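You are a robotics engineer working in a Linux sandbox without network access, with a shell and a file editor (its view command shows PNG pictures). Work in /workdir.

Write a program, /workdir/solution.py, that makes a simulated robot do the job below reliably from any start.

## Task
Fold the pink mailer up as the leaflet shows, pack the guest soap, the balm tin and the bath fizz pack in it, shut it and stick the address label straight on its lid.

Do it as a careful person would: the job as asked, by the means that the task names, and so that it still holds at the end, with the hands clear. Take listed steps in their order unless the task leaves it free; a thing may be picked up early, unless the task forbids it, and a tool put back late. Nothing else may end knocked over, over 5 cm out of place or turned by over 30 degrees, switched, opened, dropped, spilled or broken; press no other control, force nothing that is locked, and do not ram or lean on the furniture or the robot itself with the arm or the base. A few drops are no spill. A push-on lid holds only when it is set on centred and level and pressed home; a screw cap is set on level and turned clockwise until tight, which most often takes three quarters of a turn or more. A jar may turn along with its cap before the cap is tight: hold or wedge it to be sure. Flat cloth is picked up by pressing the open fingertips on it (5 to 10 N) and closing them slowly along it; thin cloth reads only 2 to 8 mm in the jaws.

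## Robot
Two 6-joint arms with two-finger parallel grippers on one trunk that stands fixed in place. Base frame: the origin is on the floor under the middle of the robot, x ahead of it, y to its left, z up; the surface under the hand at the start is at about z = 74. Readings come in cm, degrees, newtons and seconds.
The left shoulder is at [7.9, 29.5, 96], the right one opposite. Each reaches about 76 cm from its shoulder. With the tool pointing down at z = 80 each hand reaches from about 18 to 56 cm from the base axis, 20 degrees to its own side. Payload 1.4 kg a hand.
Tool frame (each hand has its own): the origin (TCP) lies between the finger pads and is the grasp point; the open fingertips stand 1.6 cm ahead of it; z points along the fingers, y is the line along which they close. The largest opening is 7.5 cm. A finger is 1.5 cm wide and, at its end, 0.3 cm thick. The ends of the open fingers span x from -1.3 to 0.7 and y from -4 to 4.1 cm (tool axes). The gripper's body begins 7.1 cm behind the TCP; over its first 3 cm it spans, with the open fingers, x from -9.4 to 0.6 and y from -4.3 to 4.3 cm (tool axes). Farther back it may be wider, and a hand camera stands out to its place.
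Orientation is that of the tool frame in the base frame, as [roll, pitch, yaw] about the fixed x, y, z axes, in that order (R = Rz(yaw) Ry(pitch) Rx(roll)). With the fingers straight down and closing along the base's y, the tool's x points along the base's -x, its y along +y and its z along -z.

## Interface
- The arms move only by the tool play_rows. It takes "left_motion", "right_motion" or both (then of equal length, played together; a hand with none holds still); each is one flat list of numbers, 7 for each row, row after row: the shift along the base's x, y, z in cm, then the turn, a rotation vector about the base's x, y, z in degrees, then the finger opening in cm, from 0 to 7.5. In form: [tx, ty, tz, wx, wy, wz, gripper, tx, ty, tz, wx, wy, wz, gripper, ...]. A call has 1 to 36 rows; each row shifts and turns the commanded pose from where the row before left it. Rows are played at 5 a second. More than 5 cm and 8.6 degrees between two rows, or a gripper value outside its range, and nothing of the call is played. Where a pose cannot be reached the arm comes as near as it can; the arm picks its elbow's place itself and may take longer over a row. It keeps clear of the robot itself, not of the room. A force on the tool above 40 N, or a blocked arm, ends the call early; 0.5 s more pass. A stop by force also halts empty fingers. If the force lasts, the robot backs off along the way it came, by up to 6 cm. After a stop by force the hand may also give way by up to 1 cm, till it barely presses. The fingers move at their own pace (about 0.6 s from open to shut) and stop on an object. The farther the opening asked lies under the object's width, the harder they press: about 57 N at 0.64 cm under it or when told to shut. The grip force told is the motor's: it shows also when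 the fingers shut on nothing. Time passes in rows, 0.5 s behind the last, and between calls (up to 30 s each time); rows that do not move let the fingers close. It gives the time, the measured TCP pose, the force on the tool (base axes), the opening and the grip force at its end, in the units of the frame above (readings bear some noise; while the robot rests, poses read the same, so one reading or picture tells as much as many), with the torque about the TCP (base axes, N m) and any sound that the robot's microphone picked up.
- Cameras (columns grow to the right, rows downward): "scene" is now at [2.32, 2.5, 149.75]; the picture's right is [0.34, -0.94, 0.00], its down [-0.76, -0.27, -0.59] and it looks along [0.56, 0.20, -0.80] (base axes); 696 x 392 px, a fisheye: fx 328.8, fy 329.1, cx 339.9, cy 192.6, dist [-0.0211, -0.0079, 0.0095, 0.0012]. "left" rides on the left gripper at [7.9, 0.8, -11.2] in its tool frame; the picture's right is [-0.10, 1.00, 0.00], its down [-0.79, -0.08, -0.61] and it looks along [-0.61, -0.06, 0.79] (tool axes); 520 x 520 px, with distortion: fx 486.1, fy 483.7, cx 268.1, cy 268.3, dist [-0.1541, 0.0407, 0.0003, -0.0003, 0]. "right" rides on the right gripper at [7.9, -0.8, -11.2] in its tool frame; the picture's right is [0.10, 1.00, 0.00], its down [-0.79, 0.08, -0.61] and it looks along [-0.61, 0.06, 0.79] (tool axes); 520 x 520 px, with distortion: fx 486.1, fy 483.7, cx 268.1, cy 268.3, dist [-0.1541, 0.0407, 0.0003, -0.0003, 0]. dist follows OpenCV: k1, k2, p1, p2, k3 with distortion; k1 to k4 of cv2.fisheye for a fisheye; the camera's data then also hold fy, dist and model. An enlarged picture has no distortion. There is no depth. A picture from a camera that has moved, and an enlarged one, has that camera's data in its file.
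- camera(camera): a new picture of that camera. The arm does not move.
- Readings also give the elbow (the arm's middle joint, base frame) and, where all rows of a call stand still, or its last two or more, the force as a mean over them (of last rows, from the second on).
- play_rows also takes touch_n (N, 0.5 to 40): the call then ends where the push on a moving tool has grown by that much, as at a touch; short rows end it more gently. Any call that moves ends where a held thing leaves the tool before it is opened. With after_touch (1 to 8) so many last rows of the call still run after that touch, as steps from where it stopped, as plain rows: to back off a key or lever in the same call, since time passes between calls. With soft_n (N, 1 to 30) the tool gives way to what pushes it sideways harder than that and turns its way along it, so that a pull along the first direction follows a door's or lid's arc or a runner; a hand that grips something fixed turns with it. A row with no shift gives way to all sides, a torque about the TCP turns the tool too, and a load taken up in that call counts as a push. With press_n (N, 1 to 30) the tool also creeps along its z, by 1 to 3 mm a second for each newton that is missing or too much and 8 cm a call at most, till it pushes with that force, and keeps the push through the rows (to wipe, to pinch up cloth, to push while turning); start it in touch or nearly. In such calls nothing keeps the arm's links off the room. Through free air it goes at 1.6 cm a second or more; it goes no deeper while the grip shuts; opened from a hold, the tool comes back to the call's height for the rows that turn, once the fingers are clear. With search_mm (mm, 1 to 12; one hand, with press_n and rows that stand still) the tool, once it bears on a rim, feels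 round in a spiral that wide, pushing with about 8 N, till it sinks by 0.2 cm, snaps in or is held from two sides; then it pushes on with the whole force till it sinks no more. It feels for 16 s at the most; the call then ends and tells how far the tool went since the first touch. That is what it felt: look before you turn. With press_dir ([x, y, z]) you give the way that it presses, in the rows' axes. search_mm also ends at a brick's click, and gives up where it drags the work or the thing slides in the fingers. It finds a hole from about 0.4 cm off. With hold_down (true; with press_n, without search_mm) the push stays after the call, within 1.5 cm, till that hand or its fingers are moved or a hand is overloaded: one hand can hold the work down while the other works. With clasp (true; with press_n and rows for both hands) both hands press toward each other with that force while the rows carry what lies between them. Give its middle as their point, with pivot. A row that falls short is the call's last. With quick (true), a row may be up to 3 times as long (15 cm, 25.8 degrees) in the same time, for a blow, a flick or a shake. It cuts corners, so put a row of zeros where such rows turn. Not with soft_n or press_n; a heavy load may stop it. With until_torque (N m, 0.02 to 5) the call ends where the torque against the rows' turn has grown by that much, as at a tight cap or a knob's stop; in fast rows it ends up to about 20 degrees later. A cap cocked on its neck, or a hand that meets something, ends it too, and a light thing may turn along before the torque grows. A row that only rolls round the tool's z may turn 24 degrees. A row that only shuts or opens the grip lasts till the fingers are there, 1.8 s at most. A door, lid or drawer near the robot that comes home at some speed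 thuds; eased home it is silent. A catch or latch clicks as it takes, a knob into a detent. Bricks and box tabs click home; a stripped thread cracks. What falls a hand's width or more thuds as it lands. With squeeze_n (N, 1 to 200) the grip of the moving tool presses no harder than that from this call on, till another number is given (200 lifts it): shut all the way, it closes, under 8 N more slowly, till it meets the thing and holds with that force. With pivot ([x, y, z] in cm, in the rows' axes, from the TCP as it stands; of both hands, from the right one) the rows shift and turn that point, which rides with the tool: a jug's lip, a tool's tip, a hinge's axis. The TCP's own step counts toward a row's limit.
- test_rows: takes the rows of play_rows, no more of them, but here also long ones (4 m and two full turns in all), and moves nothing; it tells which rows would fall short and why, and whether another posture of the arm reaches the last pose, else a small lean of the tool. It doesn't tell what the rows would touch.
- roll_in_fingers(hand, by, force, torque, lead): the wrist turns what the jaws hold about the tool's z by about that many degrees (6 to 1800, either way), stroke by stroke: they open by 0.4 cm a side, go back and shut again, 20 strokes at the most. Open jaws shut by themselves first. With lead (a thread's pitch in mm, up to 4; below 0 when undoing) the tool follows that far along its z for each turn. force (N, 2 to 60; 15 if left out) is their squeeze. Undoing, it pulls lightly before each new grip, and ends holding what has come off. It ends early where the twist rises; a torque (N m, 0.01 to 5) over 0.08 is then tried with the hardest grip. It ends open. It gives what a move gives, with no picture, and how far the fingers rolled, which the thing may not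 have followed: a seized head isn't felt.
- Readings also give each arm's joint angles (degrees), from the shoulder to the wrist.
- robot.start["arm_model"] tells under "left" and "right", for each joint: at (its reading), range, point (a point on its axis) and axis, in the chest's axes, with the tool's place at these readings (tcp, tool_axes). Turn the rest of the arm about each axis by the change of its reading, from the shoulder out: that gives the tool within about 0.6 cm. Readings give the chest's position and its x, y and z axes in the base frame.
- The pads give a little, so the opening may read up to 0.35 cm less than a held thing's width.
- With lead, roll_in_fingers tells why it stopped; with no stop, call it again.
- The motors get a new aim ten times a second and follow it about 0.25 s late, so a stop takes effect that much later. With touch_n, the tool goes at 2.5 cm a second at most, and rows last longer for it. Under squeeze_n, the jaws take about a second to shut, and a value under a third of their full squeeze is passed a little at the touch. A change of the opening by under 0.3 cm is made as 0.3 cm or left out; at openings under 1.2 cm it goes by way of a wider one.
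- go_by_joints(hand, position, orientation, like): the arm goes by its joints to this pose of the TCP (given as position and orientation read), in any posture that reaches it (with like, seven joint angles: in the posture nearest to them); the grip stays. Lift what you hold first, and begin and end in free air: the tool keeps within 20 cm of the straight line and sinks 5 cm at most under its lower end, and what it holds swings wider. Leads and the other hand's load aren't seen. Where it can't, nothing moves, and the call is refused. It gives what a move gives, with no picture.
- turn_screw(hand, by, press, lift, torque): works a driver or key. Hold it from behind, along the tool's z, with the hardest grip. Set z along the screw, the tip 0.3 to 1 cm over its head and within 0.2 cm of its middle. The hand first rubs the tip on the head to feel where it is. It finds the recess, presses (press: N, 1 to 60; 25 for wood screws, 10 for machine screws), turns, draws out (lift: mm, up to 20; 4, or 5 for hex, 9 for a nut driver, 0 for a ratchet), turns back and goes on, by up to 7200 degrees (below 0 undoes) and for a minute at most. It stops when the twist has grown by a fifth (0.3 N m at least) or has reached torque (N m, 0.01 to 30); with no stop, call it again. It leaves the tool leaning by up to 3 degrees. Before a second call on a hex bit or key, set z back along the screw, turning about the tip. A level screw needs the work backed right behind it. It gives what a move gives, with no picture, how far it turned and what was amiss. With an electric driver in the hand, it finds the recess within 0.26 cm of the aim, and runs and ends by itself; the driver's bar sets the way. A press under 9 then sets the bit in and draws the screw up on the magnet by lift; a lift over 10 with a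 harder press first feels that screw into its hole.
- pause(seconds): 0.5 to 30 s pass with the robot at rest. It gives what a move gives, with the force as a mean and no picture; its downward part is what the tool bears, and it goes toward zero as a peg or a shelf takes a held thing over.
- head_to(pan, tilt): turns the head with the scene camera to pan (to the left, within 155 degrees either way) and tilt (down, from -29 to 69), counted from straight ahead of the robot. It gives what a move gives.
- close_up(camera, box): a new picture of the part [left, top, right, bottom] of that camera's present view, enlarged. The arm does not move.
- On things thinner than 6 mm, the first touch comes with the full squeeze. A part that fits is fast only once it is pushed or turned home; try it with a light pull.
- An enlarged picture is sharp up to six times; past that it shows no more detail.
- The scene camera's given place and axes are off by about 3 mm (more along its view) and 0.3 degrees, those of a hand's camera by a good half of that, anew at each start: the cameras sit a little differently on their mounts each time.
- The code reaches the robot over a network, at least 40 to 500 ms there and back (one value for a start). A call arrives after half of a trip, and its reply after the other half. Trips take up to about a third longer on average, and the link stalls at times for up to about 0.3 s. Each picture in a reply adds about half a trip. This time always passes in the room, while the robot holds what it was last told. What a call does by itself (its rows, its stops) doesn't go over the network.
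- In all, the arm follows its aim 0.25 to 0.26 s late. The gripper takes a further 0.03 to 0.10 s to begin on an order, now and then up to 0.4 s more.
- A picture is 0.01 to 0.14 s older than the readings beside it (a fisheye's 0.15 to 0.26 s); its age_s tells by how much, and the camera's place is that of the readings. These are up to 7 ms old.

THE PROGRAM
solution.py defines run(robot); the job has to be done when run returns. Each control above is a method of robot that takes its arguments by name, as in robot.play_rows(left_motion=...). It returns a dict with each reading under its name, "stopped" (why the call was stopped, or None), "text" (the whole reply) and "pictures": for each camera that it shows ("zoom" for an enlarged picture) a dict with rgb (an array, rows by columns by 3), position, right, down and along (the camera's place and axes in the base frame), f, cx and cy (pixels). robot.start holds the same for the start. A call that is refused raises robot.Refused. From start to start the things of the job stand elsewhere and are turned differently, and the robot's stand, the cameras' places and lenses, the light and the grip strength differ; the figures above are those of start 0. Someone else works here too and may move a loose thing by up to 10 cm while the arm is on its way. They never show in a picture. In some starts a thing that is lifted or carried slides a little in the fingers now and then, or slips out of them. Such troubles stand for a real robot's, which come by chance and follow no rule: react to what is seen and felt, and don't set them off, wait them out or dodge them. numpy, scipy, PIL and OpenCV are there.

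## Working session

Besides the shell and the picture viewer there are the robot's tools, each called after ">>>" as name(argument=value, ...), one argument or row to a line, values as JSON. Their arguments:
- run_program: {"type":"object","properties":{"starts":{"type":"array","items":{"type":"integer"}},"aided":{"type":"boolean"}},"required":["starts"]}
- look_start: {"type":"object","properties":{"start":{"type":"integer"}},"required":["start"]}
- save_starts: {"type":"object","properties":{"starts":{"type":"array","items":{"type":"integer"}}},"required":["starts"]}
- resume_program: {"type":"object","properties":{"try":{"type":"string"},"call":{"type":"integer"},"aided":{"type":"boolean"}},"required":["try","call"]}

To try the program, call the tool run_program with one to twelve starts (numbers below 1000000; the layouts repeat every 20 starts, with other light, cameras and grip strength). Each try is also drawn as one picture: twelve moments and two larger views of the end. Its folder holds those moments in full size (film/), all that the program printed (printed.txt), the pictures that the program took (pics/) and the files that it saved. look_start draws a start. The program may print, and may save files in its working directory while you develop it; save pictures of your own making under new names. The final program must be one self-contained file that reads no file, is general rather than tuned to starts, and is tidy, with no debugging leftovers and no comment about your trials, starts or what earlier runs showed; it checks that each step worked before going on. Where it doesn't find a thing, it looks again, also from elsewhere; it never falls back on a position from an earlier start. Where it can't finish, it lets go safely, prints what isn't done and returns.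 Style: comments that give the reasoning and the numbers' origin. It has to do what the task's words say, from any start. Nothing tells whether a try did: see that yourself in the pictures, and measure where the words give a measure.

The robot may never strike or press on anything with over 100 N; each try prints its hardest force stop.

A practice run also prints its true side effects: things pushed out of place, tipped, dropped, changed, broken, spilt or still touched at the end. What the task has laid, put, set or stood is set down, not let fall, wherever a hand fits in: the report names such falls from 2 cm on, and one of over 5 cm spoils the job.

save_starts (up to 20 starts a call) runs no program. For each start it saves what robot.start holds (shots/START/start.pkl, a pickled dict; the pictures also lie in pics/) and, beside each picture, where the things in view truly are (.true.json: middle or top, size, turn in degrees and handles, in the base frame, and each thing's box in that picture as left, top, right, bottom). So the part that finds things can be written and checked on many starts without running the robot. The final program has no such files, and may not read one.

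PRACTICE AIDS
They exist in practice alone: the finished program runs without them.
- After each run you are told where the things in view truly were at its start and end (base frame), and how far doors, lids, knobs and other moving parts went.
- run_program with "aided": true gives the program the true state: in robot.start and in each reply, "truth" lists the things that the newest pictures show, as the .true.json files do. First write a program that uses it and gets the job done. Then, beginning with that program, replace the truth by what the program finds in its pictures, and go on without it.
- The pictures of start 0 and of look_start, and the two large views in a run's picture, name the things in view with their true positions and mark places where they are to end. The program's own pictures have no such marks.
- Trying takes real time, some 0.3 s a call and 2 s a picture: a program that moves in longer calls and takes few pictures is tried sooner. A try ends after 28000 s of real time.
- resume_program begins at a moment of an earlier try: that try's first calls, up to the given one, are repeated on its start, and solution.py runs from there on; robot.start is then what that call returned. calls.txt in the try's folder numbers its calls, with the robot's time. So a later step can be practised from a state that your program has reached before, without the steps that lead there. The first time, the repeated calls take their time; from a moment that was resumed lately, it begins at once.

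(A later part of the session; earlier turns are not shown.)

```bash
cd /workdir && cat dev/e_job.py
```

```text
PAD = np.array([-0.5, 0, 0.3])
CREASE = 1.35
BERTHS = {"guest soap": (2.9, -2.2, 0.9, 42), "bath fizz pack": (0.3, 3.6, 0.7, 34), "balm tin": (-2.0, -2.2, 0, 28)}
LABEL_SPOT = pose(p=(0, -1.8, 5.4))


def cosd(deg):
    return np.cos(np.radians(deg))


def sind(deg):
    return np.sin(np.radians(deg))


def jaws(camera, lean=0, roll=0):
    """Tool axes: from fingers straight down with the camera toward that heading, the hand leans to the camera's side
    (the pads keep their planes) and rolls to the left of it (one fingertip rises over the other)."""
    return rot(Z, camera) @ rot(X, -roll) @ rot(Y, lean) @ np.diag([1., -1, -1])


def fingertip(R, toward, width):
    """The lowest corner of the fingertip that lies toward a direction, on its pad."""
    return np.array([-np.clip(4 * R[2, 0], -0.6, 0.6), np.sign(R[:, 1] @ toward) * width / 2, 1.6])


def side_panels(hand):
    return hand + " outer", hand + " top", hand + " inner"


def raised(T, by):
    return pose(p=by * Z) @ T


class Steps(Watch):
    def expect(self, condition, complaint):
        if not condition:
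            raise Failed(complaint)

    def at(self, p, R, point=TIP):
        return self.box @ tool(p, R, point)

    def land(self, hand, T, width, push):
        """Set the fingertips down at T. The last 6 mm are made by the push alone, so that it comes out right wherever they touch."""
        rise = jacobian(hand, ik(hand, T)[0], TIP + push.force[3:])[2]
        hover = Push(0.006 / (rise @ np.radians(rise / STIFFNESS)) * Z, TIP + push.force[3:])
        self.approach(hand, (raised(T, 7), width))
        self.go(hand, BRISK, (raised(T, 0.7), hover), SLOW, T, width, Push(), push)

    def hold(self, hand, u, v, R, force, against=0):
        point, self.holder = fingertip(R, X, 0), hand
        self.land(hand, self.at((u, v, CARD), R, point), 0, Push(self.box[:3, :3] @ (-against, 0, -force), point))

    def grasp(self, hand, what, thinnest, thickest, rest=3, **how):
        self.go(hand, 0, rest=rest, **how)
        self.expect(thinnest <= self.arm[hand].width <= thickest, f"the {what} is not in the fingers")

    def let_go(self, hand, *path):
        """Take the push off where the hand really is, so that it does not flick the card, and leave."""
        now = self.arm[hand].now
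        self.go(hand, (raised(now, 0.3), Push()), BRISK, raised(now, 2), *path)

    def follow(self, hand, path, stride=1.5, limit=5.0):
        """Push along a path of (pose, opening, push). The wrist yields by about 1 cm for each newton, so the hand goes
        by strides from where it has really got to, and adds force while it lags. Gives the index that it has reached."""
        arm = self.arm[hand]
        spots = np.array([apply(T, push.point) for T, _, push in path])
        run = np.r_[0, np.cumsum(np.linalg.norm(np.diff(spots, axis=0), axis=1))]
        reached, aimed, extra, last = 0, 0, 0.0, len(path) - 1
        for _ in range(5 + int(1.6 * run[-1] / stride)):
            T, width, push = path[aimed]
            along = unit(push.force[:3])
            self.go(hand, (T, width, Push(push.force[:3] + extra * along, push.point)), speed=8, rest=0)
            tip = apply(arm.now, push.point)
            reached = np.linalg.norm(spots - tip, axis=1).argmin()
            lag = (spots[aimed] - tip) @ along
            if aimed == last and (lag < 0.4 or extra > 2):
                return last
            extra = np.clip(extra + lag, -0.8 * np.linalg.norm(push.force[:3]), limit)
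            aimed = max(aimed, min(last, np.searchsorted(run, run[reached] + stride)))
        return reached

    def drag(self, goal, spots, heading):
        """Both hands press on the flat blank and slide it toward goal. It clings to the table as much as to the fingertips,
        so it follows only 60% of their way; after 8 cm they would leave their panels."""
        starts = apply(self.box, [(*spot, CARD) for spot in spots])
        whole = np.linalg.norm(apply(goal @ inv(self.box), starts) - starts, axis=1).max()
        goal, paths = blend(self.box, goal, 1 / np.ceil(whole / 8)), {}
        for hand, start, end in zip(HANDS, starts, apply(goal @ inv(self.box), starts)):
            R, way = jaws(SIDE[hand] * heading, np.interp(start[0], (25, 55), (15, 40))), (end - start) / 0.6
            point = fingertip(R, X, 0)
            self.land(hand, tool(start - 0.2 * way, R, point), 2, Push(-7 * Z, point))
            paths[hand] = [Pace(max(2, np.linalg.norm(way) / 2)), Push(3.3 * unit(way) - 7 * Z, point), tool(start + 0.8 * way, R, point)]
        self.move(paths, rest=2)
        self.box = goal
        self.move({hand: [(raised(arm.now, 0.3), Push()), BRISK, raised(arm.now, 7)] for hand, arm in self.arm.items()}, rest=0)
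        self.park(*HANDS)
        self.look()

    def flick(self, hand, spot, out, R, turns):
        """Crease a flat flap: a fingertip on the table is drawn against the cut edge and takes it up by friction.
        turns gives the angles to reach; its last panel bears the spot."""
        point, panel = fingertip(R, out, 4.2), list(turns)[-1]

        def step(share):
            F = panel_poses({name: share * angle for name, angle in turns.items()})[panel]
            return self.at(apply(F, (*spot, -CARD / 2) - 0.2 * out), R, point), Push((self.box @ F)[:3, :3] @ (share * Z - 5 * out), point)

        T, push = step(0)
        wide = fingertip(R, out, 6.6)
        self.land(hand, self.at((*spot, 0) + out, R, wide), 6.6, Push(-4.5 * Z, wide))
        self.go(hand, (T, 4.2, Push(push.force[:3] - 4.5 * Z, point)), 4.2, rest=0)
        self.go(hand, Pace(4), push, *map(step, np.linspace(0.12, 1, 8)), rest=2)
        self.go(hand, STEADY, (raised(step(0.85)[0], 1.5), Push()), rest=0)

    def sweep(self, hand, hinge, out, span, attitude, start, end):
        """Fold a raised flap right over: the outer finger's pad raises it by its edge, then the fingertip presses it down.
        For each angle of the flap, attitude gives the tool's axes, the opening and how far the fingertip reaches past the edge."""
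        def spoke(angle):
            return out * cosd(angle) + Z * sind(angle)

        def step(angle):
            R, width, overlap = attitude(angle)
            point, length, slope = fingertip(R, out, width), 5.35, 90 - np.degrees(np.arcsin(abs(R[2, 1])))
            square = max(angle, min(80, slope + 10))
            tip = length * spoke(angle) - overlap * spoke(max(angle, slope)) + CARD * angle / 180 * Z
            lever = np.interp(angle, (slope - 10, slope + 10), (length, 3.75)) * cosd(square - angle)
            return self.at(hinge + tip, R, point), width, Push(self.box[:3, :3] @ spoke(square + 90) * CREASE * span / lever, point)

        self.follow(hand, [step(angle) for angle in np.arange(start, end + 1, 2.0)])

    def fold_back_ear(self, hand):
        s, other, ear = SIDE[hand], OTHER[hand], hand + " back ear"
        R = jaws(180, 4, -8 * s)
        point = fingertip(R, s * Y, 2.6)
        self.hold(other, 2.8, -7 * s, jaws(-90 * s, 36), 20)
        if self.angles[ear] < 20:
            self.flick(hand, (8, s * 13.8), s * Y, R, {ear: 70})
        self.go(hand, TRAVEL, (self.at((8, s * 14.7, 7.3), R, point), 2.6), STEADY, self.at((8, s * 14.7, 0.8), R, point), rest=0)
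        self.sweep(hand, (8.0, s * 8.48, 0), s * Y, 4.85, lambda angle: (R, 2.6, np.interp(angle, (20, 45, 90), (1.3, 2.2, 1.6))), 22, 170)
        self.let_go(hand, raised(self.arm[hand].goal, 8))
        self.angles[ear] = 92
        self.let_go(other, self.at((1.5, -9 * s, 9), jaws(-100 * s, 25)))
        self.park(*HANDS)
        self.look(ear)

    def stroke(self, hand, place, stay=False):
        """The hand takes its upright back ear and turns the back wall up with it, as far as the hand can lean."""
        start, wall, ear, arm = self.box, self.angles["back"], hand + " back ear", self.arm[hand]

        def ear_pose(box, angle):
            return box @ panel_poses({"back": angle, ear: 90})[ear]

        def grasp(lean):
            return self.at(apply(ear_pose(np.eye(4), wall), (min(8.7, 7.4 + wall / 25), 12.4 * SIDE[hand], 0)), jaws(180, lean), PAD)

        def carried(angle, height, share=1):
            short = pose(p=21 * min(0, cosd(36) - cosd(angle)) * X) @ place
            return raised(ear_pose(blend(start, short, min(1, share)), angle) @ grip, height)

        lean = max(-12, wall - 48) if stay else -12
        while ik(hand, grasp(lean))[1] < 5 and lean < 15:
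            lean += 2
        self.approach(hand, (raised(grasp(lean + 12), 4.5), 3.5))
        self.go(hand, STEADY, raised(grasp(lean + 8), 2), grasp(lean), rest=2)
        self.grasp(hand, ear, 0.1, 0.6)
        grip = inv(ear_pose(start, wall)) @ arm.now
        top = min(wall + 50 - lean, 86)
        self.go(hand, STEADY, *(carried(angle, 1.0, (angle - wall) / 40) for angle in np.linspace(wall + 5, top, 6)))
        if stay:
            self.box, self.angles["back"], self.holder = place, 87, hand
            self.go(hand, STEADY, raised(ear_pose(place, 90) @ grip, 0.5), (ear_pose(place, 93) @ grip, Push(-12 * Z, PAD)), (ear_pose(place, 87) @ grip, Push(-8 * Z, PAD)))
        else:
            self.angles["back"] = rest = 0.54 * top - 9
            self.go(hand, STEADY, *(carried(angle, 0.5) for angle in np.linspace(top, rest, 4)))
            self.box = arm.goal @ inv(ear_pose(pose(p=0.5 * Z), rest) @ grip)
            self.go(hand, 3.5, raised(arm.goal, 3))
        self.look("back")

    def lower_back(self, hand):
        """Ease the back wall to its rest before its ear is let go: if it springs back, the lid's swing tips the mailer over."""
        held = inv(self.box) @ self.arm[hand].now
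        way = (self.box @ pose(p=-turn / 15 * X) @ about((5.65, 0, 0), Y, turn) @ held for turn in range(9, 46, 9))
        self.go(hand, (self.box @ held, Push()), STEADY, *(T for T in way if ik(hand, T)[1] > 2))
        self.box = self.box @ pose(p=-3 * X)
        self.angles["back"] = 42

    def fold_front(self, hand):
        s, other = SIDE[hand], OTHER[hand]
        leaning, hinge = jaws(-120 * s, 40, 15 * s), np.array([-5.65, 3.7 * s, 0])

        def attitude(angle):
            lean, roll, width, overlap = (np.interp(angle, (20, 50, 95, 135), marks) for marks in
                                          ((14, 14, 24, 34), (29, 29, 22, 22), (5, 5, 3.5, 2), (1.3, 2.2, 2.2, 1.6)))
            return jaws(87 * s, lean, roll * s), width, overlap

        def on_lid(change):
            lid = panel_poses({"back": self.angles["back"] + change})["lid"]
            return self.at(apply(lid, (14.5, -2 * s, CARD / 2)), leaning, fingertip(leaning, X, 0))

        def under(u, z):
            R, width, _ = attitude(0)
            return self.at((u, hinge[1], z), R, fingertip(R, -X, width)), width

        way = self.at((-11, 15 * s, 9), jaws(90 * s, 25, 8 * s)), under(-11.5, 6), STEADY, under(-11.5, 3)
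        if self.angles["front"] < 18:
            self.approach(other, (raised(on_lid(20), 5), 0))
            self.go(other, BRISK, on_lid(10), SLOW, on_lid(-13))
            self.go(hand, TRAVEL, *way, under(-9.4, 0.8))
            self.go(other, SLOW, on_lid(5), rest=0)
            self.hold(other, 2.2, -0.3 * s, leaning, 24, 2.5)
        else:
            self.hold(other, 2.2, -0.3 * s, leaning, 24, 2.5)
            self.go(hand, TRAVEL, *way, under(-11.5, 1.2))
        self.sweep(hand, hinge, -X, 17.2, attitude, max(22, self.angles["front"] - 15), 140)
        arm = self.arm[hand]
        for rest in (2, 2, 4, 18):
            self.go(hand, (arm.now, Push(self.box[:3, :3] @ (6, 0, -14), TIP + arm.push[3:])), rest=rest)
        self.let_go(hand, raised(self.arm[hand].goal, 7))
        self.angles.update({"front": 85, "left front ear": -14, "right front ear": -14})
        self.park(hand)
        self.let_go(other, raised(self.arm[other].now, 9))
        self.park(other)
        self.look("front", "left front ear", "right front ear", "back")

    def fold_front_ear(self, hand):
        s, other = SIDE[hand], OTHER[hand]
        hinge, first, last = np.array([-5.65, s * 8.48, 1.8]), pose(jaws(110 * s, 32, -8 * s)), pose(jaws(100 * s, 45, -6 * s))

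        def step(angle):
            spoke, across = np.array([sind(angle), s * cosd(angle), 0]), np.array([cosd(angle), -s * sind(angle), 0])
            R, radius = blend(first, last, np.clip(angle / 160, 0, 1))[:3, :3], np.interp(angle, (40, 110), (4.1, 3.4))
            force = np.interp(angle, (-25, 10), (0.1, 1)) * CREASE * 4.85 / radius
            return self.at(hinge + radius * spoke - 0.7 * across, R), 0, Push(self.box[:3, :3] @ across * force)

        self.hold(other, -3.6, -4.3 * s, jaws(-100 * s, 30, -2 * s), 22)
        ahead = self.at((-11.3, 12.4 * s, 1.8), first[:3, :3])
        self.go(hand, TRAVEL, (raised(ahead, 6), 0), STEADY, ahead, rest=0)
        self.follow(hand, [step(angle) for angle in np.arange(-25, 177, 3.0)], stride=2.5, limit=2)
        self.angles.update({hand + " front ear": 92, "front": 76})
        self.go(hand, (step(165)[0], Push()), *(step(angle)[0] for angle in (140, 110, 70)), BRISK, raised(step(70)[0], 7))
        self.let_go(other, raised(self.arm[other].now, 9))
        self.park(*HANDS)
        self.look("front", hand + " front ear")

    def stand_front(self, hand):
        s = SIDE[hand]
        R = jaws(110 * s, 32)
        self.go(hand, TRAVEL, (self.at((-9.8, 7 * s, 9), R), 0), BRISK, self.at((-9.8, 7 * s, 4.2), R), STEADY,
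                (self.at((-6.2, 7 * s, 4.2), R), Push(3 * self.box[:3, 0])), 0, (self.at((-8, 7 * s, 4.5), R), Push()), BRISK, self.at((-8, 11 * s, 10), R))
        self.angles["front"] = 85

    def hold_wall(self, hand, u=0, z=2.8, lean=38):
        T = self.at((float(u), SIDE[hand] * 8.48, float(z)), jaws(180, float(lean)), PAD)
        self.approach(hand, (raised(T, 6), 3.4))
        self.go(hand, BRISK, T)
        self.grasp(hand, "side wall", 0.5, 1.3)
        self.holder = hand
        self.go(hand, Push(-12 * Z, PAD))
        self.look()

    def leave(self, hand, width=4, rise=6):
        arm = self.arm[hand]
        self.go(hand, (arm.now, Push()), width, width, BRISK, raised(arm.now, rise), squeeze_n=200)

    def astride(self, hand, out, z, roll, width, inward=0, up=0):
        """The hand astride its side wall: the inner fingertip's place, the outward roll, the opening and the push."""
        s = SIDE[hand]
        R = jaws(180, 35, -s * roll)
        point = fingertip(R, -s * Y, width)
        return self.at((-0.3, s * out, z), R, point), width, Push(self.box[:3, :3] @ (0, -s * inward, up), point)

    def roll_over(self, hand):
        s, other, step = SIDE[hand], OTHER[hand], partial(self.astride, hand)
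        holder = self.arm[other]
        held, before, flat = holder.goal, holder.now, self.angles[hand + " outer"] < 25
        self.angles.update(zip(side_panels(hand), (49, 51, 61)))
        if flat:
            self.go(hand, TRAVEL, step(21.5, 8, 15, 0), BRISK, step(22, 2.5, 25, 0))
            self.go(other, self.box @ about((0, -9 * s, 0), X, 8 * s) @ inv(self.box) @ held)
            self.go(hand, step(20.5, 1.7, 28, 0), step(18.3, 1.7, 28, 0))
            self.move({other: [held], hand: [step(18, 1.7, 28, 0, 1.5, 0.5)]})
            self.box = pose(p=(holder.now - before)[:3, 3] * (1, 1, 0)) @ self.box
            marks = [(17.6, 1.9, 28, 0, 1, 1.2), (15.5, 4.2, 28, 0, 1.3, 1.1), (12.5, 6.8, 25, 2, 1.4, 0.4), (9.6, 7.8, 22, 4, 2.5, -0.3), (7.2, 8, 20, 5, 3, -1.5),
                     (5.4, 7.2, 18, 5.2, 2.2, -2.6)]
        else:
            self.go(hand, TRAVEL, step(13, 12, 25, 5), BRISK, step(12, 5.8, 35, 5))
            marks = [(11, 5.8, 35, 5, 1, 0), (7.3, 6.4, 30, 5, 2, 0), (5, 6.2, 22, 5, 2.5, -1)]
        marks = np.array(marks + [(4.7, 5.7, 15, 5, 1.2, -3.2), (4.7, 4, 12, 4.5, 0.3, -3.5), (5.4, 2.6, 7, 3.7, -0.3, -3.5), (6.2, 1.8, 1, 2.9, -0.8, -3.3)])
        self.follow(hand, [step(*(a + t * (b - a))) for a, b in zip(marks, marks[1:]) for t in np.linspace(0.125, 1, 8)], stride=2.5, limit=2)

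    def seat_tabs(self, hand):
        """The slots have only 1 mm of play, so the pads drag the tabs down while the jaws sweep them over it. Then a fingertip presses them home."""
        s, arm, step, clicks = SIDE[hand], self.arm[hand], partial(self.astride, hand), self.clicks
        self.go(hand, step(7, 1.8, 0, 2), SLOW, step(8.5, 1.9, 0, 0), rest=6, squeeze_n=12)
        self.go(hand, SLOW, step(8.5, 1.6, 0, 0, 0, -9), step(8.5, 1, 0, 0, 0, -18), rest=2)
        self.grasp(hand, "side wall", 0.5, 1.3, squeeze_n=200, rest=6)
        middle, R = apply(inv(self.box) @ arm.now, TIP)[1], jaws(180, 16)
        self.leave(hand, 2.5, 6)
        self.angles.update(zip(side_panels(hand), (90, 80, 100)))
        point = fingertip(R, X, 0)
        ridge = self.at((-3.9, middle - 0.3 * s, 5.6), R, point)
        if self.clicks < clicks + 2:
            self.go(hand, BRISK, (raised(ridge, 1.8), 0), 0, 0, SLOW, raised(ridge, 0.7), rest=2)
            aside = self.box[:3, 1] * ((arm.goal - arm.now)[:3, 3] @ self.box[:3, 1])
            for force in (8, 16, 24, 31):
                if self.clicks < clicks + 2:
                    self.go(hand, SLOW, (arm.now if force > 8 else pose(p=0.7 * aside) @ ridge, Push(-force * Z, point)), rest=2)
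            self.let_go(hand)
        self.park(hand)
        self.expect(self.clicks > clicks, "the tabs did not click")

    def roll_side(self, hand):
        if self.angles[hand + " outer"] < 72:
            if not self.rolled:
                self.stand_front(hand)
            self.roll_over(hand)
        else:
            self.go(hand, TRAVEL, self.astride(hand, 6.5, 8, 0, 4), STEADY, self.astride(hand, 6.5, 1.8, 0, 4), rest=0)
        self.seat_tabs(hand)
        self.rolled += (hand,)
        self.look()

    def shift(self, hand, place):
        """The hand that holds a wall sets the box elsewhere."""
        arm = self.arm[hand]
        if apart(self.box, place) > 1.5:
            T = place @ inv(self.box) @ arm.goal
            self.go(hand, (raised(arm.goal, 0.5), Push()), BRISK, raised(T, 0.5), STEADY, T, Push(-12 * Z, PAD))
            self.box = place
            self.look()

    def gift_grip(self, name, place, turn=0, roll=0, lean=0):
        _, _, ahead, usual = BERTHS[name]
        R = jaws(180, usual + lean, roll)
        return place @ pose(rot(Z, turn)) @ tool((-ahead, 0, 0.55 + 3 * sind(abs(roll))), R, fingertip(R, X, 0))

    def take_gift(self, name, attitude):
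        arm, width = self.arm["left"], GIFTS[name][1]
        T = self.gift_grip(name, self.places[name], *attitude)
        self.go("left", TRAVEL, (raised(T, 7), OPEN), BRISK, raised(T, 3.5), rest=2)
        gift = self.confirm("left", name, self.places[name])
        T = self.gift_grip(name, gift, *attitude)
        self.things.pop(name)
        self.go("left", STEADY, raised(T, 2.7), rest=2)
        drift = T[:3, 1] * ((arm.now - arm.goal)[:3, 3] @ T[:3, 1])
        self.go("left", SLOW, pose(p=-0.7 * drift) @ T, rest=2)
        self.expect(arm.now[2, 3] < T[2, 3] + 0.7, f"a finger came down on the {name}")
        self.grasp("left", name, width - 0.6, width + 0.4, squeeze_n=12)
        self.taken, self.in_hand = T, inv(arm.now) @ gift
        self.in_hand[1, 3] = (inv(T) @ gift)[1, 3]
        arm.carried = [apply(self.in_hand, BODIES[name])]
        self.go("left", STEADY, raised(T, 2), BRISK, raised(T, 4), rest=0)

    def lay_gift(self, name):
        arm, width = self.arm["left"], GIFTS[name][1] + 0.5

        def berth():
            return self.box @ pose(p=(*BERTHS[name][:2], CARD))

        for _ in range(3):
            self.go("left", CARRY, raised(self.gift_grip(name, berth()), 7))
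            if self.look() < 1:
                break
        self.expect(arm.width > 1, f"the {name} has slipped out of the fingers")
        foot = apply(inv(arm.now), self.confirm("left", name, arm.now @ self.in_hand)[:3, 3])
        T = tool(berth()[:3, 3], self.gift_grip(name, berth())[:3, :3], foot)
        self.go("left", STEADY, raised(T, 6), raised(T, 1), SLOW, (T, Push(-Z)), rest=2)
        arm.carried, self.places[name] = (), berth()
        self.go("left", (arm.now, Push()), width, width, STEADY, raised(arm.now, 3), BRISK, raised(arm.now, 8), squeeze_n=200)

    def on_flap(self, spot, out, upright, force):
        """Gives the function that sets a finger on a flap of the upright lid, whose hinge is at spot."""
        axis = np.cross(out, -X)

        def step(finger, angle, turn, width, share, radius, bend=0):
            point = fingertip(upright, finger, width)
            tip = apply(panel_poses(self.angles)["lid"], spot) - bend * X + radius * rot(axis, angle) @ out
            return self.at(tip, rot(axis, turn) @ upright, point), width, Push(share * self.box[:3, :3] @ force, point)

        return step

    def twist(self, hand, step, start, share):
        """A push on a flap would bend the lid instead, so its crease is begun by a twist; then the outer finger pushes it past square."""
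        turn = min(78, start + 10)
        self.approach(hand, step(X, start - 12, min(78, start + 24), 4, 0, 7.5))
        self.go(hand, STEADY, step(X, start - 35, turn, 4, 0, 3.4), step(X, start, turn, 0, 0, 2.8), 0, 0,
                *(step(X, angle, angle, 0, share, 2.8) for angle in np.linspace(min(78, start + 15), 78, 4)), step(X, 80, 78, 3, 0.8, 3), 3, rest=0)
        self.follow(hand, [step(X, angle, 78, 3, 1, 3) for angle in range(90, 111, 4)], limit=2.5)
        self.go(hand, 3, rest=10)

    def fold_wing(self, hand):
        s, wing = SIDE[hand], hand + " wing"
        step = self.on_flap((17.2, s * 7.7, 0), s * Y, jaws(s * 90, 58), (0.5, -3.1 * s, 0))

        def poke(angle):
            turn, width, share, bend = (np.interp(angle, (60, 80, 100, 120, 160), marks) for marks in
                                        ((6, 0, 0, 0, 0), (5, 4.9, 4.5, 3.6, 2), (0.1, 0.3, 0.6, 1, 1), (0, 0.4, 0.4, -0.2, 0)))
            return step(-X, angle, turn, width, share, 2.9, bend)

        if self.angles[wing] < 45:
            self.twist(hand, step, self.angles[wing], 0)
            self.go(hand, step(X, 70, 70, 3, 0, 3), step(X, 50, 60, 3, 0, 7), BRISK, step(-X, 40, 20, 6, 0, 7))
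            self.angles[wing] = 60
            self.look(wing)
        else:
            self.go(hand, TRAVEL, step(-X, 40, 20, 6, 0, 7), rest=0)
        self.go(hand, step(-X, 48, 12, 6, 0, 2.9))
        self.follow(hand, [poke(angle) for angle in range(65, 143, 3)], stride=1.5, limit=2)
        self.angles[wing] = 143
        self.go(hand, SLOW, step(-X, 147, 0, 2.83, 0, 4.9), rest=20)
        self.go(hand, step(-X, 125, 0, OPEN, 0, 7.3), OPEN, BRISK, step(-X, 55, 0, OPEN, 0, 7.3))
        self.angles[wing] = 86
        self.look(wing)

    def on_ridge(self, lid, lean, width, force=0, depth=2, behind=0):
        """The left hand astride the lid's end, its far finger on the lid and its near one on the tuck."""
        upright = jaws(90, 48)
        point = fingertip(upright, X, width)
        spot = apply(panel_poses({"back": 90, "lid": lid})["lid"], (21.96 - depth, 1.5, -CARD / 2 - behind))
        return self.at(spot, rot(-Y, lean) @ upright, point), width, Push(-force * Z, point)

    def fold_tuck(self):
        step, right = self.on_flap((21.96, -3.8, 0), Z, jaws(-90, 48), (1.3, 0, -4)), self.arm["right"]
        self.twist("right", step, self.angles["tuck"], 1.2)
        self.angles["tuck"] = 115
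        self.look("lid", "tuck")
        self.expect(apply(right.now, TIP + right.push[3:])[2] < self.table + 16.2, "the tuck has not bent")
        lid = self.angles["lid"]
        self.go("left", TRAVEL, self.on_ridge(lid, 0, 4.6, 0, -4, 1.2), STEADY, self.on_ridge(lid, 0, 4.6, 0, 1, 1.2),
                SLOW, self.on_ridge(lid, 0, 3.8, 1, 2, 0.4), self.on_ridge(2, 0, 2.9, 1.5))
        back = pose(p=self.box[:3, :3] @ (-4, -2, 0.8)) @ right.now
        self.go("right", (right.now, Push()), STEADY, back, BRISK, pose(p=-6 * self.box[:3, 1]) @ raised(back, 3), rest=0)
        self.park("right")
        self.angles["tuck"] = 127
        self.look("lid", "tuck")

    def close(self):
        step = self.on_ridge
        self.go("left", SLOW, step(2, 0, 2.9, 1.5), STEADY, *(step(lid, lid, 2.9, 1.8 + lid / 70) for lid in range(10, 61, 10)),
                SLOW, step(66, 61, 3.1, 2.6), step(71, 58, 3.4, 2.6))
        self.angles.update(back=90, lid=90, tuck=89)
        self.go("left", SLOW, step(73, 42, 4.2, 2.6), step(75, 22, 4.6, 3), step(90, 15, 4.6, 4), step(90, 15, 4.6, 12), rest=5)
        self.let_go("left", raised(self.arm["left"].now, 12))
        self.park("left")
        self.look("lid", "tuck")

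    def label_grip(self, label, side, turn, pitch):
        return label @ tool((-3, 0, 0), rot(Y, pitch) @ rot(Z, turn) @ np.c_[side * Y, side * Z, X])

    def take_label(self, attitude):
        def held(u, z):
            return self.label_grip(label @ pose(p=(u, 0, z)), *attitude)

        label = self.places[LABEL]
        self.go("right", TRAVEL, (held(-5, 2), 3.4), rest=2)
        self.expect(apart(label, self.find(LABEL)) < 1.5, "the label has been moved")
        self.go("right", STEADY, held(-2, 0), SLOW, held(0, 0), rest=2)
        self.go("right", (held(0, 0.3), 1.2), 0, 0, 0, SLOW, held(0, 2), held(0.7, 4), held(0.7, 7), BRISK, held(0, 11))

    def stick_label(self, attitude):
        spot, arm, R = self.box @ LABEL_SPOT, self.arm["right"], jaws(100, 45)
        point, pitch, skew = fingertip(R, X, 0), attitude[-1], np.eye(4)

        def held(rise, z=0):
            return self.label_grip(spot @ pose(p=(7.5 - 7.5 * cosd(rise), 0, 7.5 * sind(rise) + z)) @ inv(skew), *attitude)

        def press(u):
            self.land("left", spot @ tool((u, 0, 0), R, point), 2, Push(-7 * Z, point))

        for _ in range(3):
            self.go("right", CARRY, held(pitch, 6), STEADY, held(pitch, 3))
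            moved, spot = self.look(), self.box @ LABEL_SPOT
            if moved < 1:
                break
        expected = arm.now @ inv(self.label_grip(np.eye(4), *attitude[:2], 0))
        skew = inv(expected) @ self.confirm("scene", LABEL, expected)
        self.go("right", SLOW, held(pitch, 1.5), *map(held, np.linspace(pitch, 5, 4)))
        press(2.5)
        self.go("right", SLOW, (held(5, 0.3), 1.4), 1.4, pose(p=-3.7 * spot[:3, 0]) @ held(5, 0.3), rest=0)
        self.go("right", BRISK, raised(arm.goal, 3), rest=0)
        self.park("right")
        self.let_go("left")
        press(-2.2)
        self.let_go("left", raised(self.arm["left"].now, 8))
        self.park("left")
        self.look()
        self.places[LABEL] = self.confirm("scene", LABEL, self.box @ LABEL_SPOT)
```

```bash
cd /workdir && cat dev/f_plan.py dev/d_watch.py
```

```text
def near_hand(place):
    return "left" if place[1, 3] > -1 else "right"


class Job(Steps):
    def best(self, options, trial):
        """The option, of (cost, option) pairs, with which a trial has reach and room at the least cost."""
        least, chosen = np.inf, None
        for cost, option in sorted(options, key=lambda pair: pair[0]):
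            if cost >= least:
                break
            rehearsal = Rehearsal(self, least - cost)
            try:
                trial(rehearsal, option)
                least, chosen = cost + rehearsal.trouble, option
                shown = rehearsal.lacks  #dev
                if cost in (0, .5) and least > cost + .5: print('   nominal', self.stage, round(cost, 1), {k: round(float(v), 1) for k, v in shown.items() if v > 0})  #dev
            except NoRoom:
                pass
        if chosen is None:
            raise Failed("there is no way to reach it")
        if least > .9: print('   best', self.stage, round(least, 1), (*chosen[0][:2, 3].tolist(), round(yaw_of(chosen[0])), chosen[1]) if np.shape(chosen[0]) == (4, 4) else chosen, {k: round(float(v), 1) for k, v in shown.items() if v > 0})  #dev
        return chosen

    def site(self, x, y, work, hands=(None,)):
        """The place nearest to (x, y), and the hand, that suit work(job, place, hand). The present place is preferred."""
        def trial(job, option):
            job.park(*HANDS)
            work(job, *option)

        def cost(place):
            far = np.linalg.norm((place[0, 3] - x, (place[1, 3] - y) / 1.5, yaw_of(place) / 2)) / 4
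            return far * far / 2 if place is self.box else far + 0.5

        places = [level(x + dx, y + dy, self.table, turn) for dx in range(-8, 7, 2) for dy in range(-12, 13, 2) for turn in (0, -10, 10)]
        return self.best([(cost(place), (place, hand)) for place in places + [self.box] for hand in hands], trial)

    def until(self, done, what, step, *arguments, loose=(), hands=HANDS, tries=4):
        """Repeat a step till it is seen to be done. After a mishap, the loose panels are measured anew."""
        for _ in range(tries):
            if done():
                return
            try:
                step(*arguments)
            except Failed as why:
                print(f"{what}: {why}")
                self.back_off(hands)
                self.look(*loose)
        if not done():
            raise Failed("could not " + what)

    def back_off(self, hands):
        """Put back what is carried and take both hands away, the one that holds the mailer down last."""
        left = self.arm["left"]
        if len(left.carried) and left.width > 1:
            self.go("left", STEADY, raised(left.now, max(0, self.table + 9 - left.now[2, 3])), CARRY, raised(self.taken, 5), SLOW, self.taken)
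        left.carried = ()
        for hand in sorted(hands, key=lambda hand: hand == self.holder):
            if apply(self.arm[hand].now, TIP)[2] < self.table + 20:
                if hand == self.holder and self.angles["back"] > 70 > max(self.angles["left outer"], self.angles["right outer"]):
                    self.lower_back(hand)
                self.leave(hand, OPEN if self.arm[hand].width > 0.1 else 0)
            self.park(hand)

    def folded(self, panel, least):
        return lambda: self.angles[panel] > least

    def lay_out(self):
        def work(job, place, hand):
            job.box = place
            for hand in HANDS:
                job.fold_back_ear(hand)
            job.stroke(near_hand(place), place)

        def slide():
            spots = {(0, 14.5): 0, (3, 9): 0.5, (-3, 9): 0.5, (15, 6): 1}
            options = [(spots[a] + spots[b] + abs(heading - 115) / 60, ((a, (b[0], -b[1])), heading)) for a in spots for b in spots for heading in (70, 95, 115, 140)]
            self.drag(place, *self.best(options, lambda job, option: job.drag(place, *option)))

        place, _ = self.site(32, 0, work)
        self.until(lambda: apart(self.box, place) < 1.8, "lay the mailer out", slide, tries=7)

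    def back_ear(self, hand):
        self.lay_out()
        self.fold_back_ear(hand)

    def back_ears(self):
        for hand in HANDS:
            self.until(self.folded(hand + " back ear", 78), f"fold the {hand} back ear", self.back_ear, hand, loose=[hand + " back ear"])

    def carry_for(self, work, hands):
        """Carry the mailer by a back ear to where work(job, hand) has room, which also raises the back wall. Gives that hand."""
        def there(job, place, hand):
            job.box, job.angles["back"] = place, 36
            work(job, hand)
            job.stroke(near_hand(place), pose(p=4 * X) @ place, stay=True)

        for _ in range(4):
            place, hand = self.site(38, 0, there, hands)
            if apart(self.box, place) < 1.5 and self.angles["back"] > 29:
                self.park(hand)
                return hand
            self.stroke(near_hand(place), place)
        raise Failed("the back wall does not rise")

    def front_wall(self):
        def work(job, hand):
            job.fold_front(hand)
            for hand in HANDS:
                job.fold_front_ear(hand)

        self.fold_front(self.carry_for(work, ("right", "left")))

    def front_ear(self, hand):
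        self.fold_front_ear(self.carry_for(Job.fold_front_ear, (hand,)))

    def front(self):
        self.until(self.folded("front", 78), "raise the front wall", self.front_wall, loose=["back", "front"])
        for hand in ("right", "left"):
            self.until(self.folded(hand + " front ear", 75), f"fold the {hand} front ear", self.front_ear, hand, loose=["front", hand + " front ear"])

    def walls(self):
        for count in (1, 2):
            loose = ["back"] * (count == 1) + [panel for hand in HANDS if hand not in self.rolled for panel in side_panels(hand)]
            self.until(lambda: len(self.rolled) >= count, "roll the side walls", self.side, loose=loose, tries=3)

    def side(self):
        def roll(job, hand):
            job.until(lambda: hand in job.rolled, f"roll the {hand} wall", job.roll_side, hand, loose=side_panels(hand), hands=[hand])

        def work(job, place, holder):
            hand = OTHER[holder]
            if job.rolled:
                job.hold_wall(holder)
            else:
                job.stroke(holder, place, stay=True)
            job.shift(holder, place)
            roll(job, hand)
            if holder not in job.rolled:
                job.hold_wall(hand)
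                job.leave(holder)
                roll(job, holder)

        work(self, *self.site(41, 0, work, self.rolled or [hand for hand in HANDS if self.angles[hand + " outer"] < 25]))

    def set_for_packing(self):
        def work(job, place, hand):
            job.box = place
            for name, size in GIFTS.items():
                job.go("left", size[1], job.gift_grip(name, place @ pose(p=(*BERTHS[name][:2], CARD))))

        self.park(OTHER[self.holder])
        self.shift(self.holder, self.site(42, -4, work)[0])
        self.leave(self.holder)
        self.park(*HANDS)
        self.look()

    def pack(self, name):
        self.find(name)
        if self.packed(name):
            return
        turns = range(0, 360, 30 if name == "balm tin" else 180)
        gift = self.places[name]
        options = [(abs(roll) / 8 + abs(lean) / 8 + abs(ik("left", self.gift_grip(name, gift, turn))[0][5]) / 200, (turn, roll, lean))
                   for turn in turns for roll in range(-18, 19, 3) for lean in (0, -8, 8, -16)]
        self.take_gift(name, self.best(options, lambda job, attitude: job.take_gift(name, attitude)))
        self.lay_gift(name)
        self.park("left")
        self.look()
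        self.find(name)

    def packed(self, name):
        return within(self.box, self.places[name], 4.5, 6)

    def pack_all(self):
        for name in GIFTS:
            self.until(lambda: self.packed(name), f"pack the {name}", self.pack, name, tries=5)
            self.things.pop(name, None)

    def wing(self, hand):
        holder, grip = OTHER[hand], (-1.5, 4.4, 44)

        def work(job, place, _):
            job.box = place
            job.hold_wall(holder, *grip)
            job.fold_wing(hand)
            if hand == "right":
                job.park(*HANDS)
                job.shut()
            else:
                job.park("right")
                job.hold_wall("left", *grip)

        self.hold_wall(holder, *grip)
        self.shift(holder, self.site(44, -3, work)[0])
        self.until(self.folded(hand + " wing", 79), f"fold the {hand} wing", self.fold_wing, hand)
        self.leave(holder)
        self.park(*HANDS)
        self.look()

    def shut(self):
        self.fold_tuck()
        self.close()

    def label(self):
        self.find(LABEL)
        options = [(abs(turn - 20 * side) / 60 + abs(first - 33) / 12 + abs(second - 33) / 12, (side, turn, first, second))
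                   for side in (1, -1) for turn in side * np.arange(-90, 31, 10) for first in (25, 33, 41, 49, 57) for second in (33, 41, 49)]
        side, turn, first, second = self.best(options, lambda job, o: (job.take_label(o[:3]), job.stick_label(o[:2] + o[3:])))
        self.take_label((side, turn, first))
        self.stick_label((side, turn, second))


class NoRoom(Exception):
    pass


class Rehearsal(Job):
    """Goes through steps in thought, and sums how many cm of room they lack. It gives up beyond a bound."""

    def __init__(self, job, bound):
        self.__dict__.update(job.__dict__, arm={hand: copy.copy(arm) for hand, arm in job.arm.items()}, angles=dict(job.angles), things=dict(job.things))
        self.bound, self.lacks, self.trouble = bound, {}, 0

    def lack(self, what, amount):
        if amount > 0: what += ':' + next(f.name for f in __import__('traceback').extract_stack()[::-1][2:] if f.name not in ('go', 'approach', 'follow', 'land', 'let_go')) if DEBUG else ''  #dev
        self.lacks[what] = max(self.lacks.get(what, 0), amount)
        self.trouble = sum(self.lacks.values())
        if self.trouble >= self.bound:
            raise NoRoom

    def rooted(self, body):
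        """What rests on the table is continued far down, so that an overlap of flat things is measured sideways."""
        return np.r_[body, body[body[:, 2] < self.table + 1] - 30 * Z]

    def move(self, paths, **options):
        card = list(panel_bodies(self.box, self.angles).values())
        things, mailer, trunk = Fences(map(self.rooted, self.things.values())), Fences(card), Fences([TRUNK])
        for name, gap in zip(self.things, things.gaps(map(self.rooted, card)).min(0)):
            self.lack(name.split()[0], 1 - gap)
        for hand, path in paths.items():
            arm, other = self.arm[hand], Fences(self.arm[OTHER[hand]].aimed_parts[4:])
            for item in path:
                for goal in item if isinstance(item, tuple) else [item]:
                    if isinstance(goal, Push):
                        arm.push = goal.force
                    elif np.isscalar(goal):
                        arm.grip = arm.width = goal
                    elif not isinstance(goal, Pace):
                        arm.q, margin = ik(hand, goal)
                        self.lack("reach", np.inf if margin < 1 else (5 - margin) / 2)
                parts, aimed = arm_parts(hand, arm.q, arm.grip), arm.aimed_parts
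                self.lack("trunk", 2 * (1.8 - trunk.gaps(aimed).min()))
                self.lack("hands", 1.5 - other.gaps(aimed[4:]).min())
                self.lack("mailer", -mailer.gaps(parts[7:]).min())
                self.lack("table", self.table + 0.7 - min(part[:, 2].min() for part in parts[6:]))
                for name, gap in zip(self.things, things.gaps(parts[2:]).min(0)):
                    self.lack(name.split()[0], 1 - gap)
            arm.q_read = arm.motors(arm.q)

    def expect(self, condition, complaint):
        pass

    def look(self, *loose):
        return 0

    def find(self, name):
        return self.places[name]

    def confirm(self, camera, name, expected):
        return expected

    def grasp(self, hand, what, thinnest, thickest, **how):
        self.arm[hand].grip = self.arm[hand].width = thinnest


class Watch(Rig):
    """Keeps track of the mailer (box, angles), of the things to handle (places) and of all that is in the way (things)."""

    def hiding(self):
        return [part for arm in self.arm.values() for part in arm.parts]

    def look(self, *loose):
        """Find the mailer anew, with the angles of the loose panels. Gives how far it is from where it was expected."""
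        expected = self.box
        for radius in (21, 21, 40, 21):
            likeness = Likeness(self.zoom(apply(self.box, (4, 0, 3)), radius), self.wood["scene"], self.hiding())
            before, (self.box, angles) = self.box, likeness.fit(self.box, self.angles, loose)
            if radius < 30 and apart(before, self.box) < 6 and likeness.share(self.box, angles) > 0.6:
                self.angles = angles
                return apart(expected, self.box)
        raise Failed("the mailer is not to be seen")

    def approach(self, hand, *path):
        """Bring a hand near the mailer. Unless the other one holds it, someone may have moved it meanwhile."""
        self.go(hand, TRAVEL, *path, rest=0)
        if self.arm[OTHER[hand]].goal[2, 3] > self.table + 20 and self.look() > 1.5:
            raise Failed("the mailer has been moved")

    def support(self, name, place):
        """The height of what a thing lies on at that place."""
        if name == LABEL:
            return self.table + 7.5
        if self.board is None or within(self.board, place, 11.5, 6):
            return self.table + 0.8
        return self.table + CARD * within(self.box, place, 5.6, 8.8)

    def note(self, name, place):
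        self.places[name] = place
        self.things["feeder" if name == LABEL else name] = apply(place, FEEDER if name == LABEL else BODIES[name])
        return place

    def find(self, name):
        """Look for a thing where it was last, then all over the table, then with the head turned."""
        def guesses():
            if name in self.places:
                yield self.places[name]
            high = 0.7 * BODIES[name][:, 2].max()
            for pan, tilt in ((0, 58), (25, 52), (-25, 52), (0, 67), (0, 58)):
                for guess in candidates(self.overview(pan, tilt), self.wood["scene"], name, self.table + (7.5 if name == LABEL else 0.8) + high):
                    yield guess

        for guess in guesses():
            view = self.zoom(guess[:3, 3], 9)
            guess = level(*guess[:2, 3], self.support(name, guess), yaw_of(guess))
            place, share = match_thing(view, self.wood["scene"], name, guess, (0, 60, 120), hiding=self.hiding())
            if share > (0.65 if name == LABEL else 0.35):
                return self.note(name, place)
        raise Failed(f"the {name} is not to be seen")

    def confirm(self, camera, name, expected):
        """Where a camera sees a thing near its expected place. What the hand's own camera sees is free of the arm's errors."""
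        if camera == "scene":
            place, share = match_thing(self.zoom(expected[:3, 3], 9), self.wood[camera], name, expected, hiding=self.hiding())
        else:
            place, share = match_thing(self.hand_view(camera), self.wood[camera], name, expected, rise=0.3, hiding=self.arm[camera].parts[:4])
        if share < 0.35 or np.linalg.norm((place - expected)[:3, 3]) > 3:
            raise Failed(f"the {name} is not where it was")
        return pose(expected[:3, :3], place[:3, 3]) if name == "balm tin" else place

    def survey(self):
        """Find the gifts, the label, and strip by strip the near edge of whatever stands at the back of the table."""
        x, y = np.meshgrid(np.arange(40, 85, 0.5), np.arange(-42, 58, 0.5), indexing="ij")
        soap, fizz, tin, _ = (self.find(name)[:3, 3] for name in BODIES)
        self.board = level(*np.median([soap, fizz, tin], axis=0)[:2], self.table, np.degrees(np.arctan2(*(soap - fizz)[1::-1])))
        self.things["board"] = apply(self.board, BOARD)
        view = self.zoom((55, 0, self.table), 58)
        known = cv2.dilate(shadow(view, self.things.values()), np.ones((17, 17)))
        clutter = (colours(view.rgb, self.wood["scene"])["clutter"] > known).astype(np.uint8)
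        clutter = cv2.morphologyEx(view.from_above(x, y, self.table, clutter), cv2.MORPH_OPEN, np.ones((3, 3)))
        for k in range(0, x.shape[1], 8):
            if (rows := np.flatnonzero(clutter[:, k:k + 8].any(1))).size:
                self.things[f"clutter {k}"] = np.array([(x[rows[0], 0] + back, y[0, k] + left, self.table + up)
                                                        for back, up in ((0, 0), (0, 2), (3, 7), (16, 27), (20, 0)) for left in (0, 4)])
```

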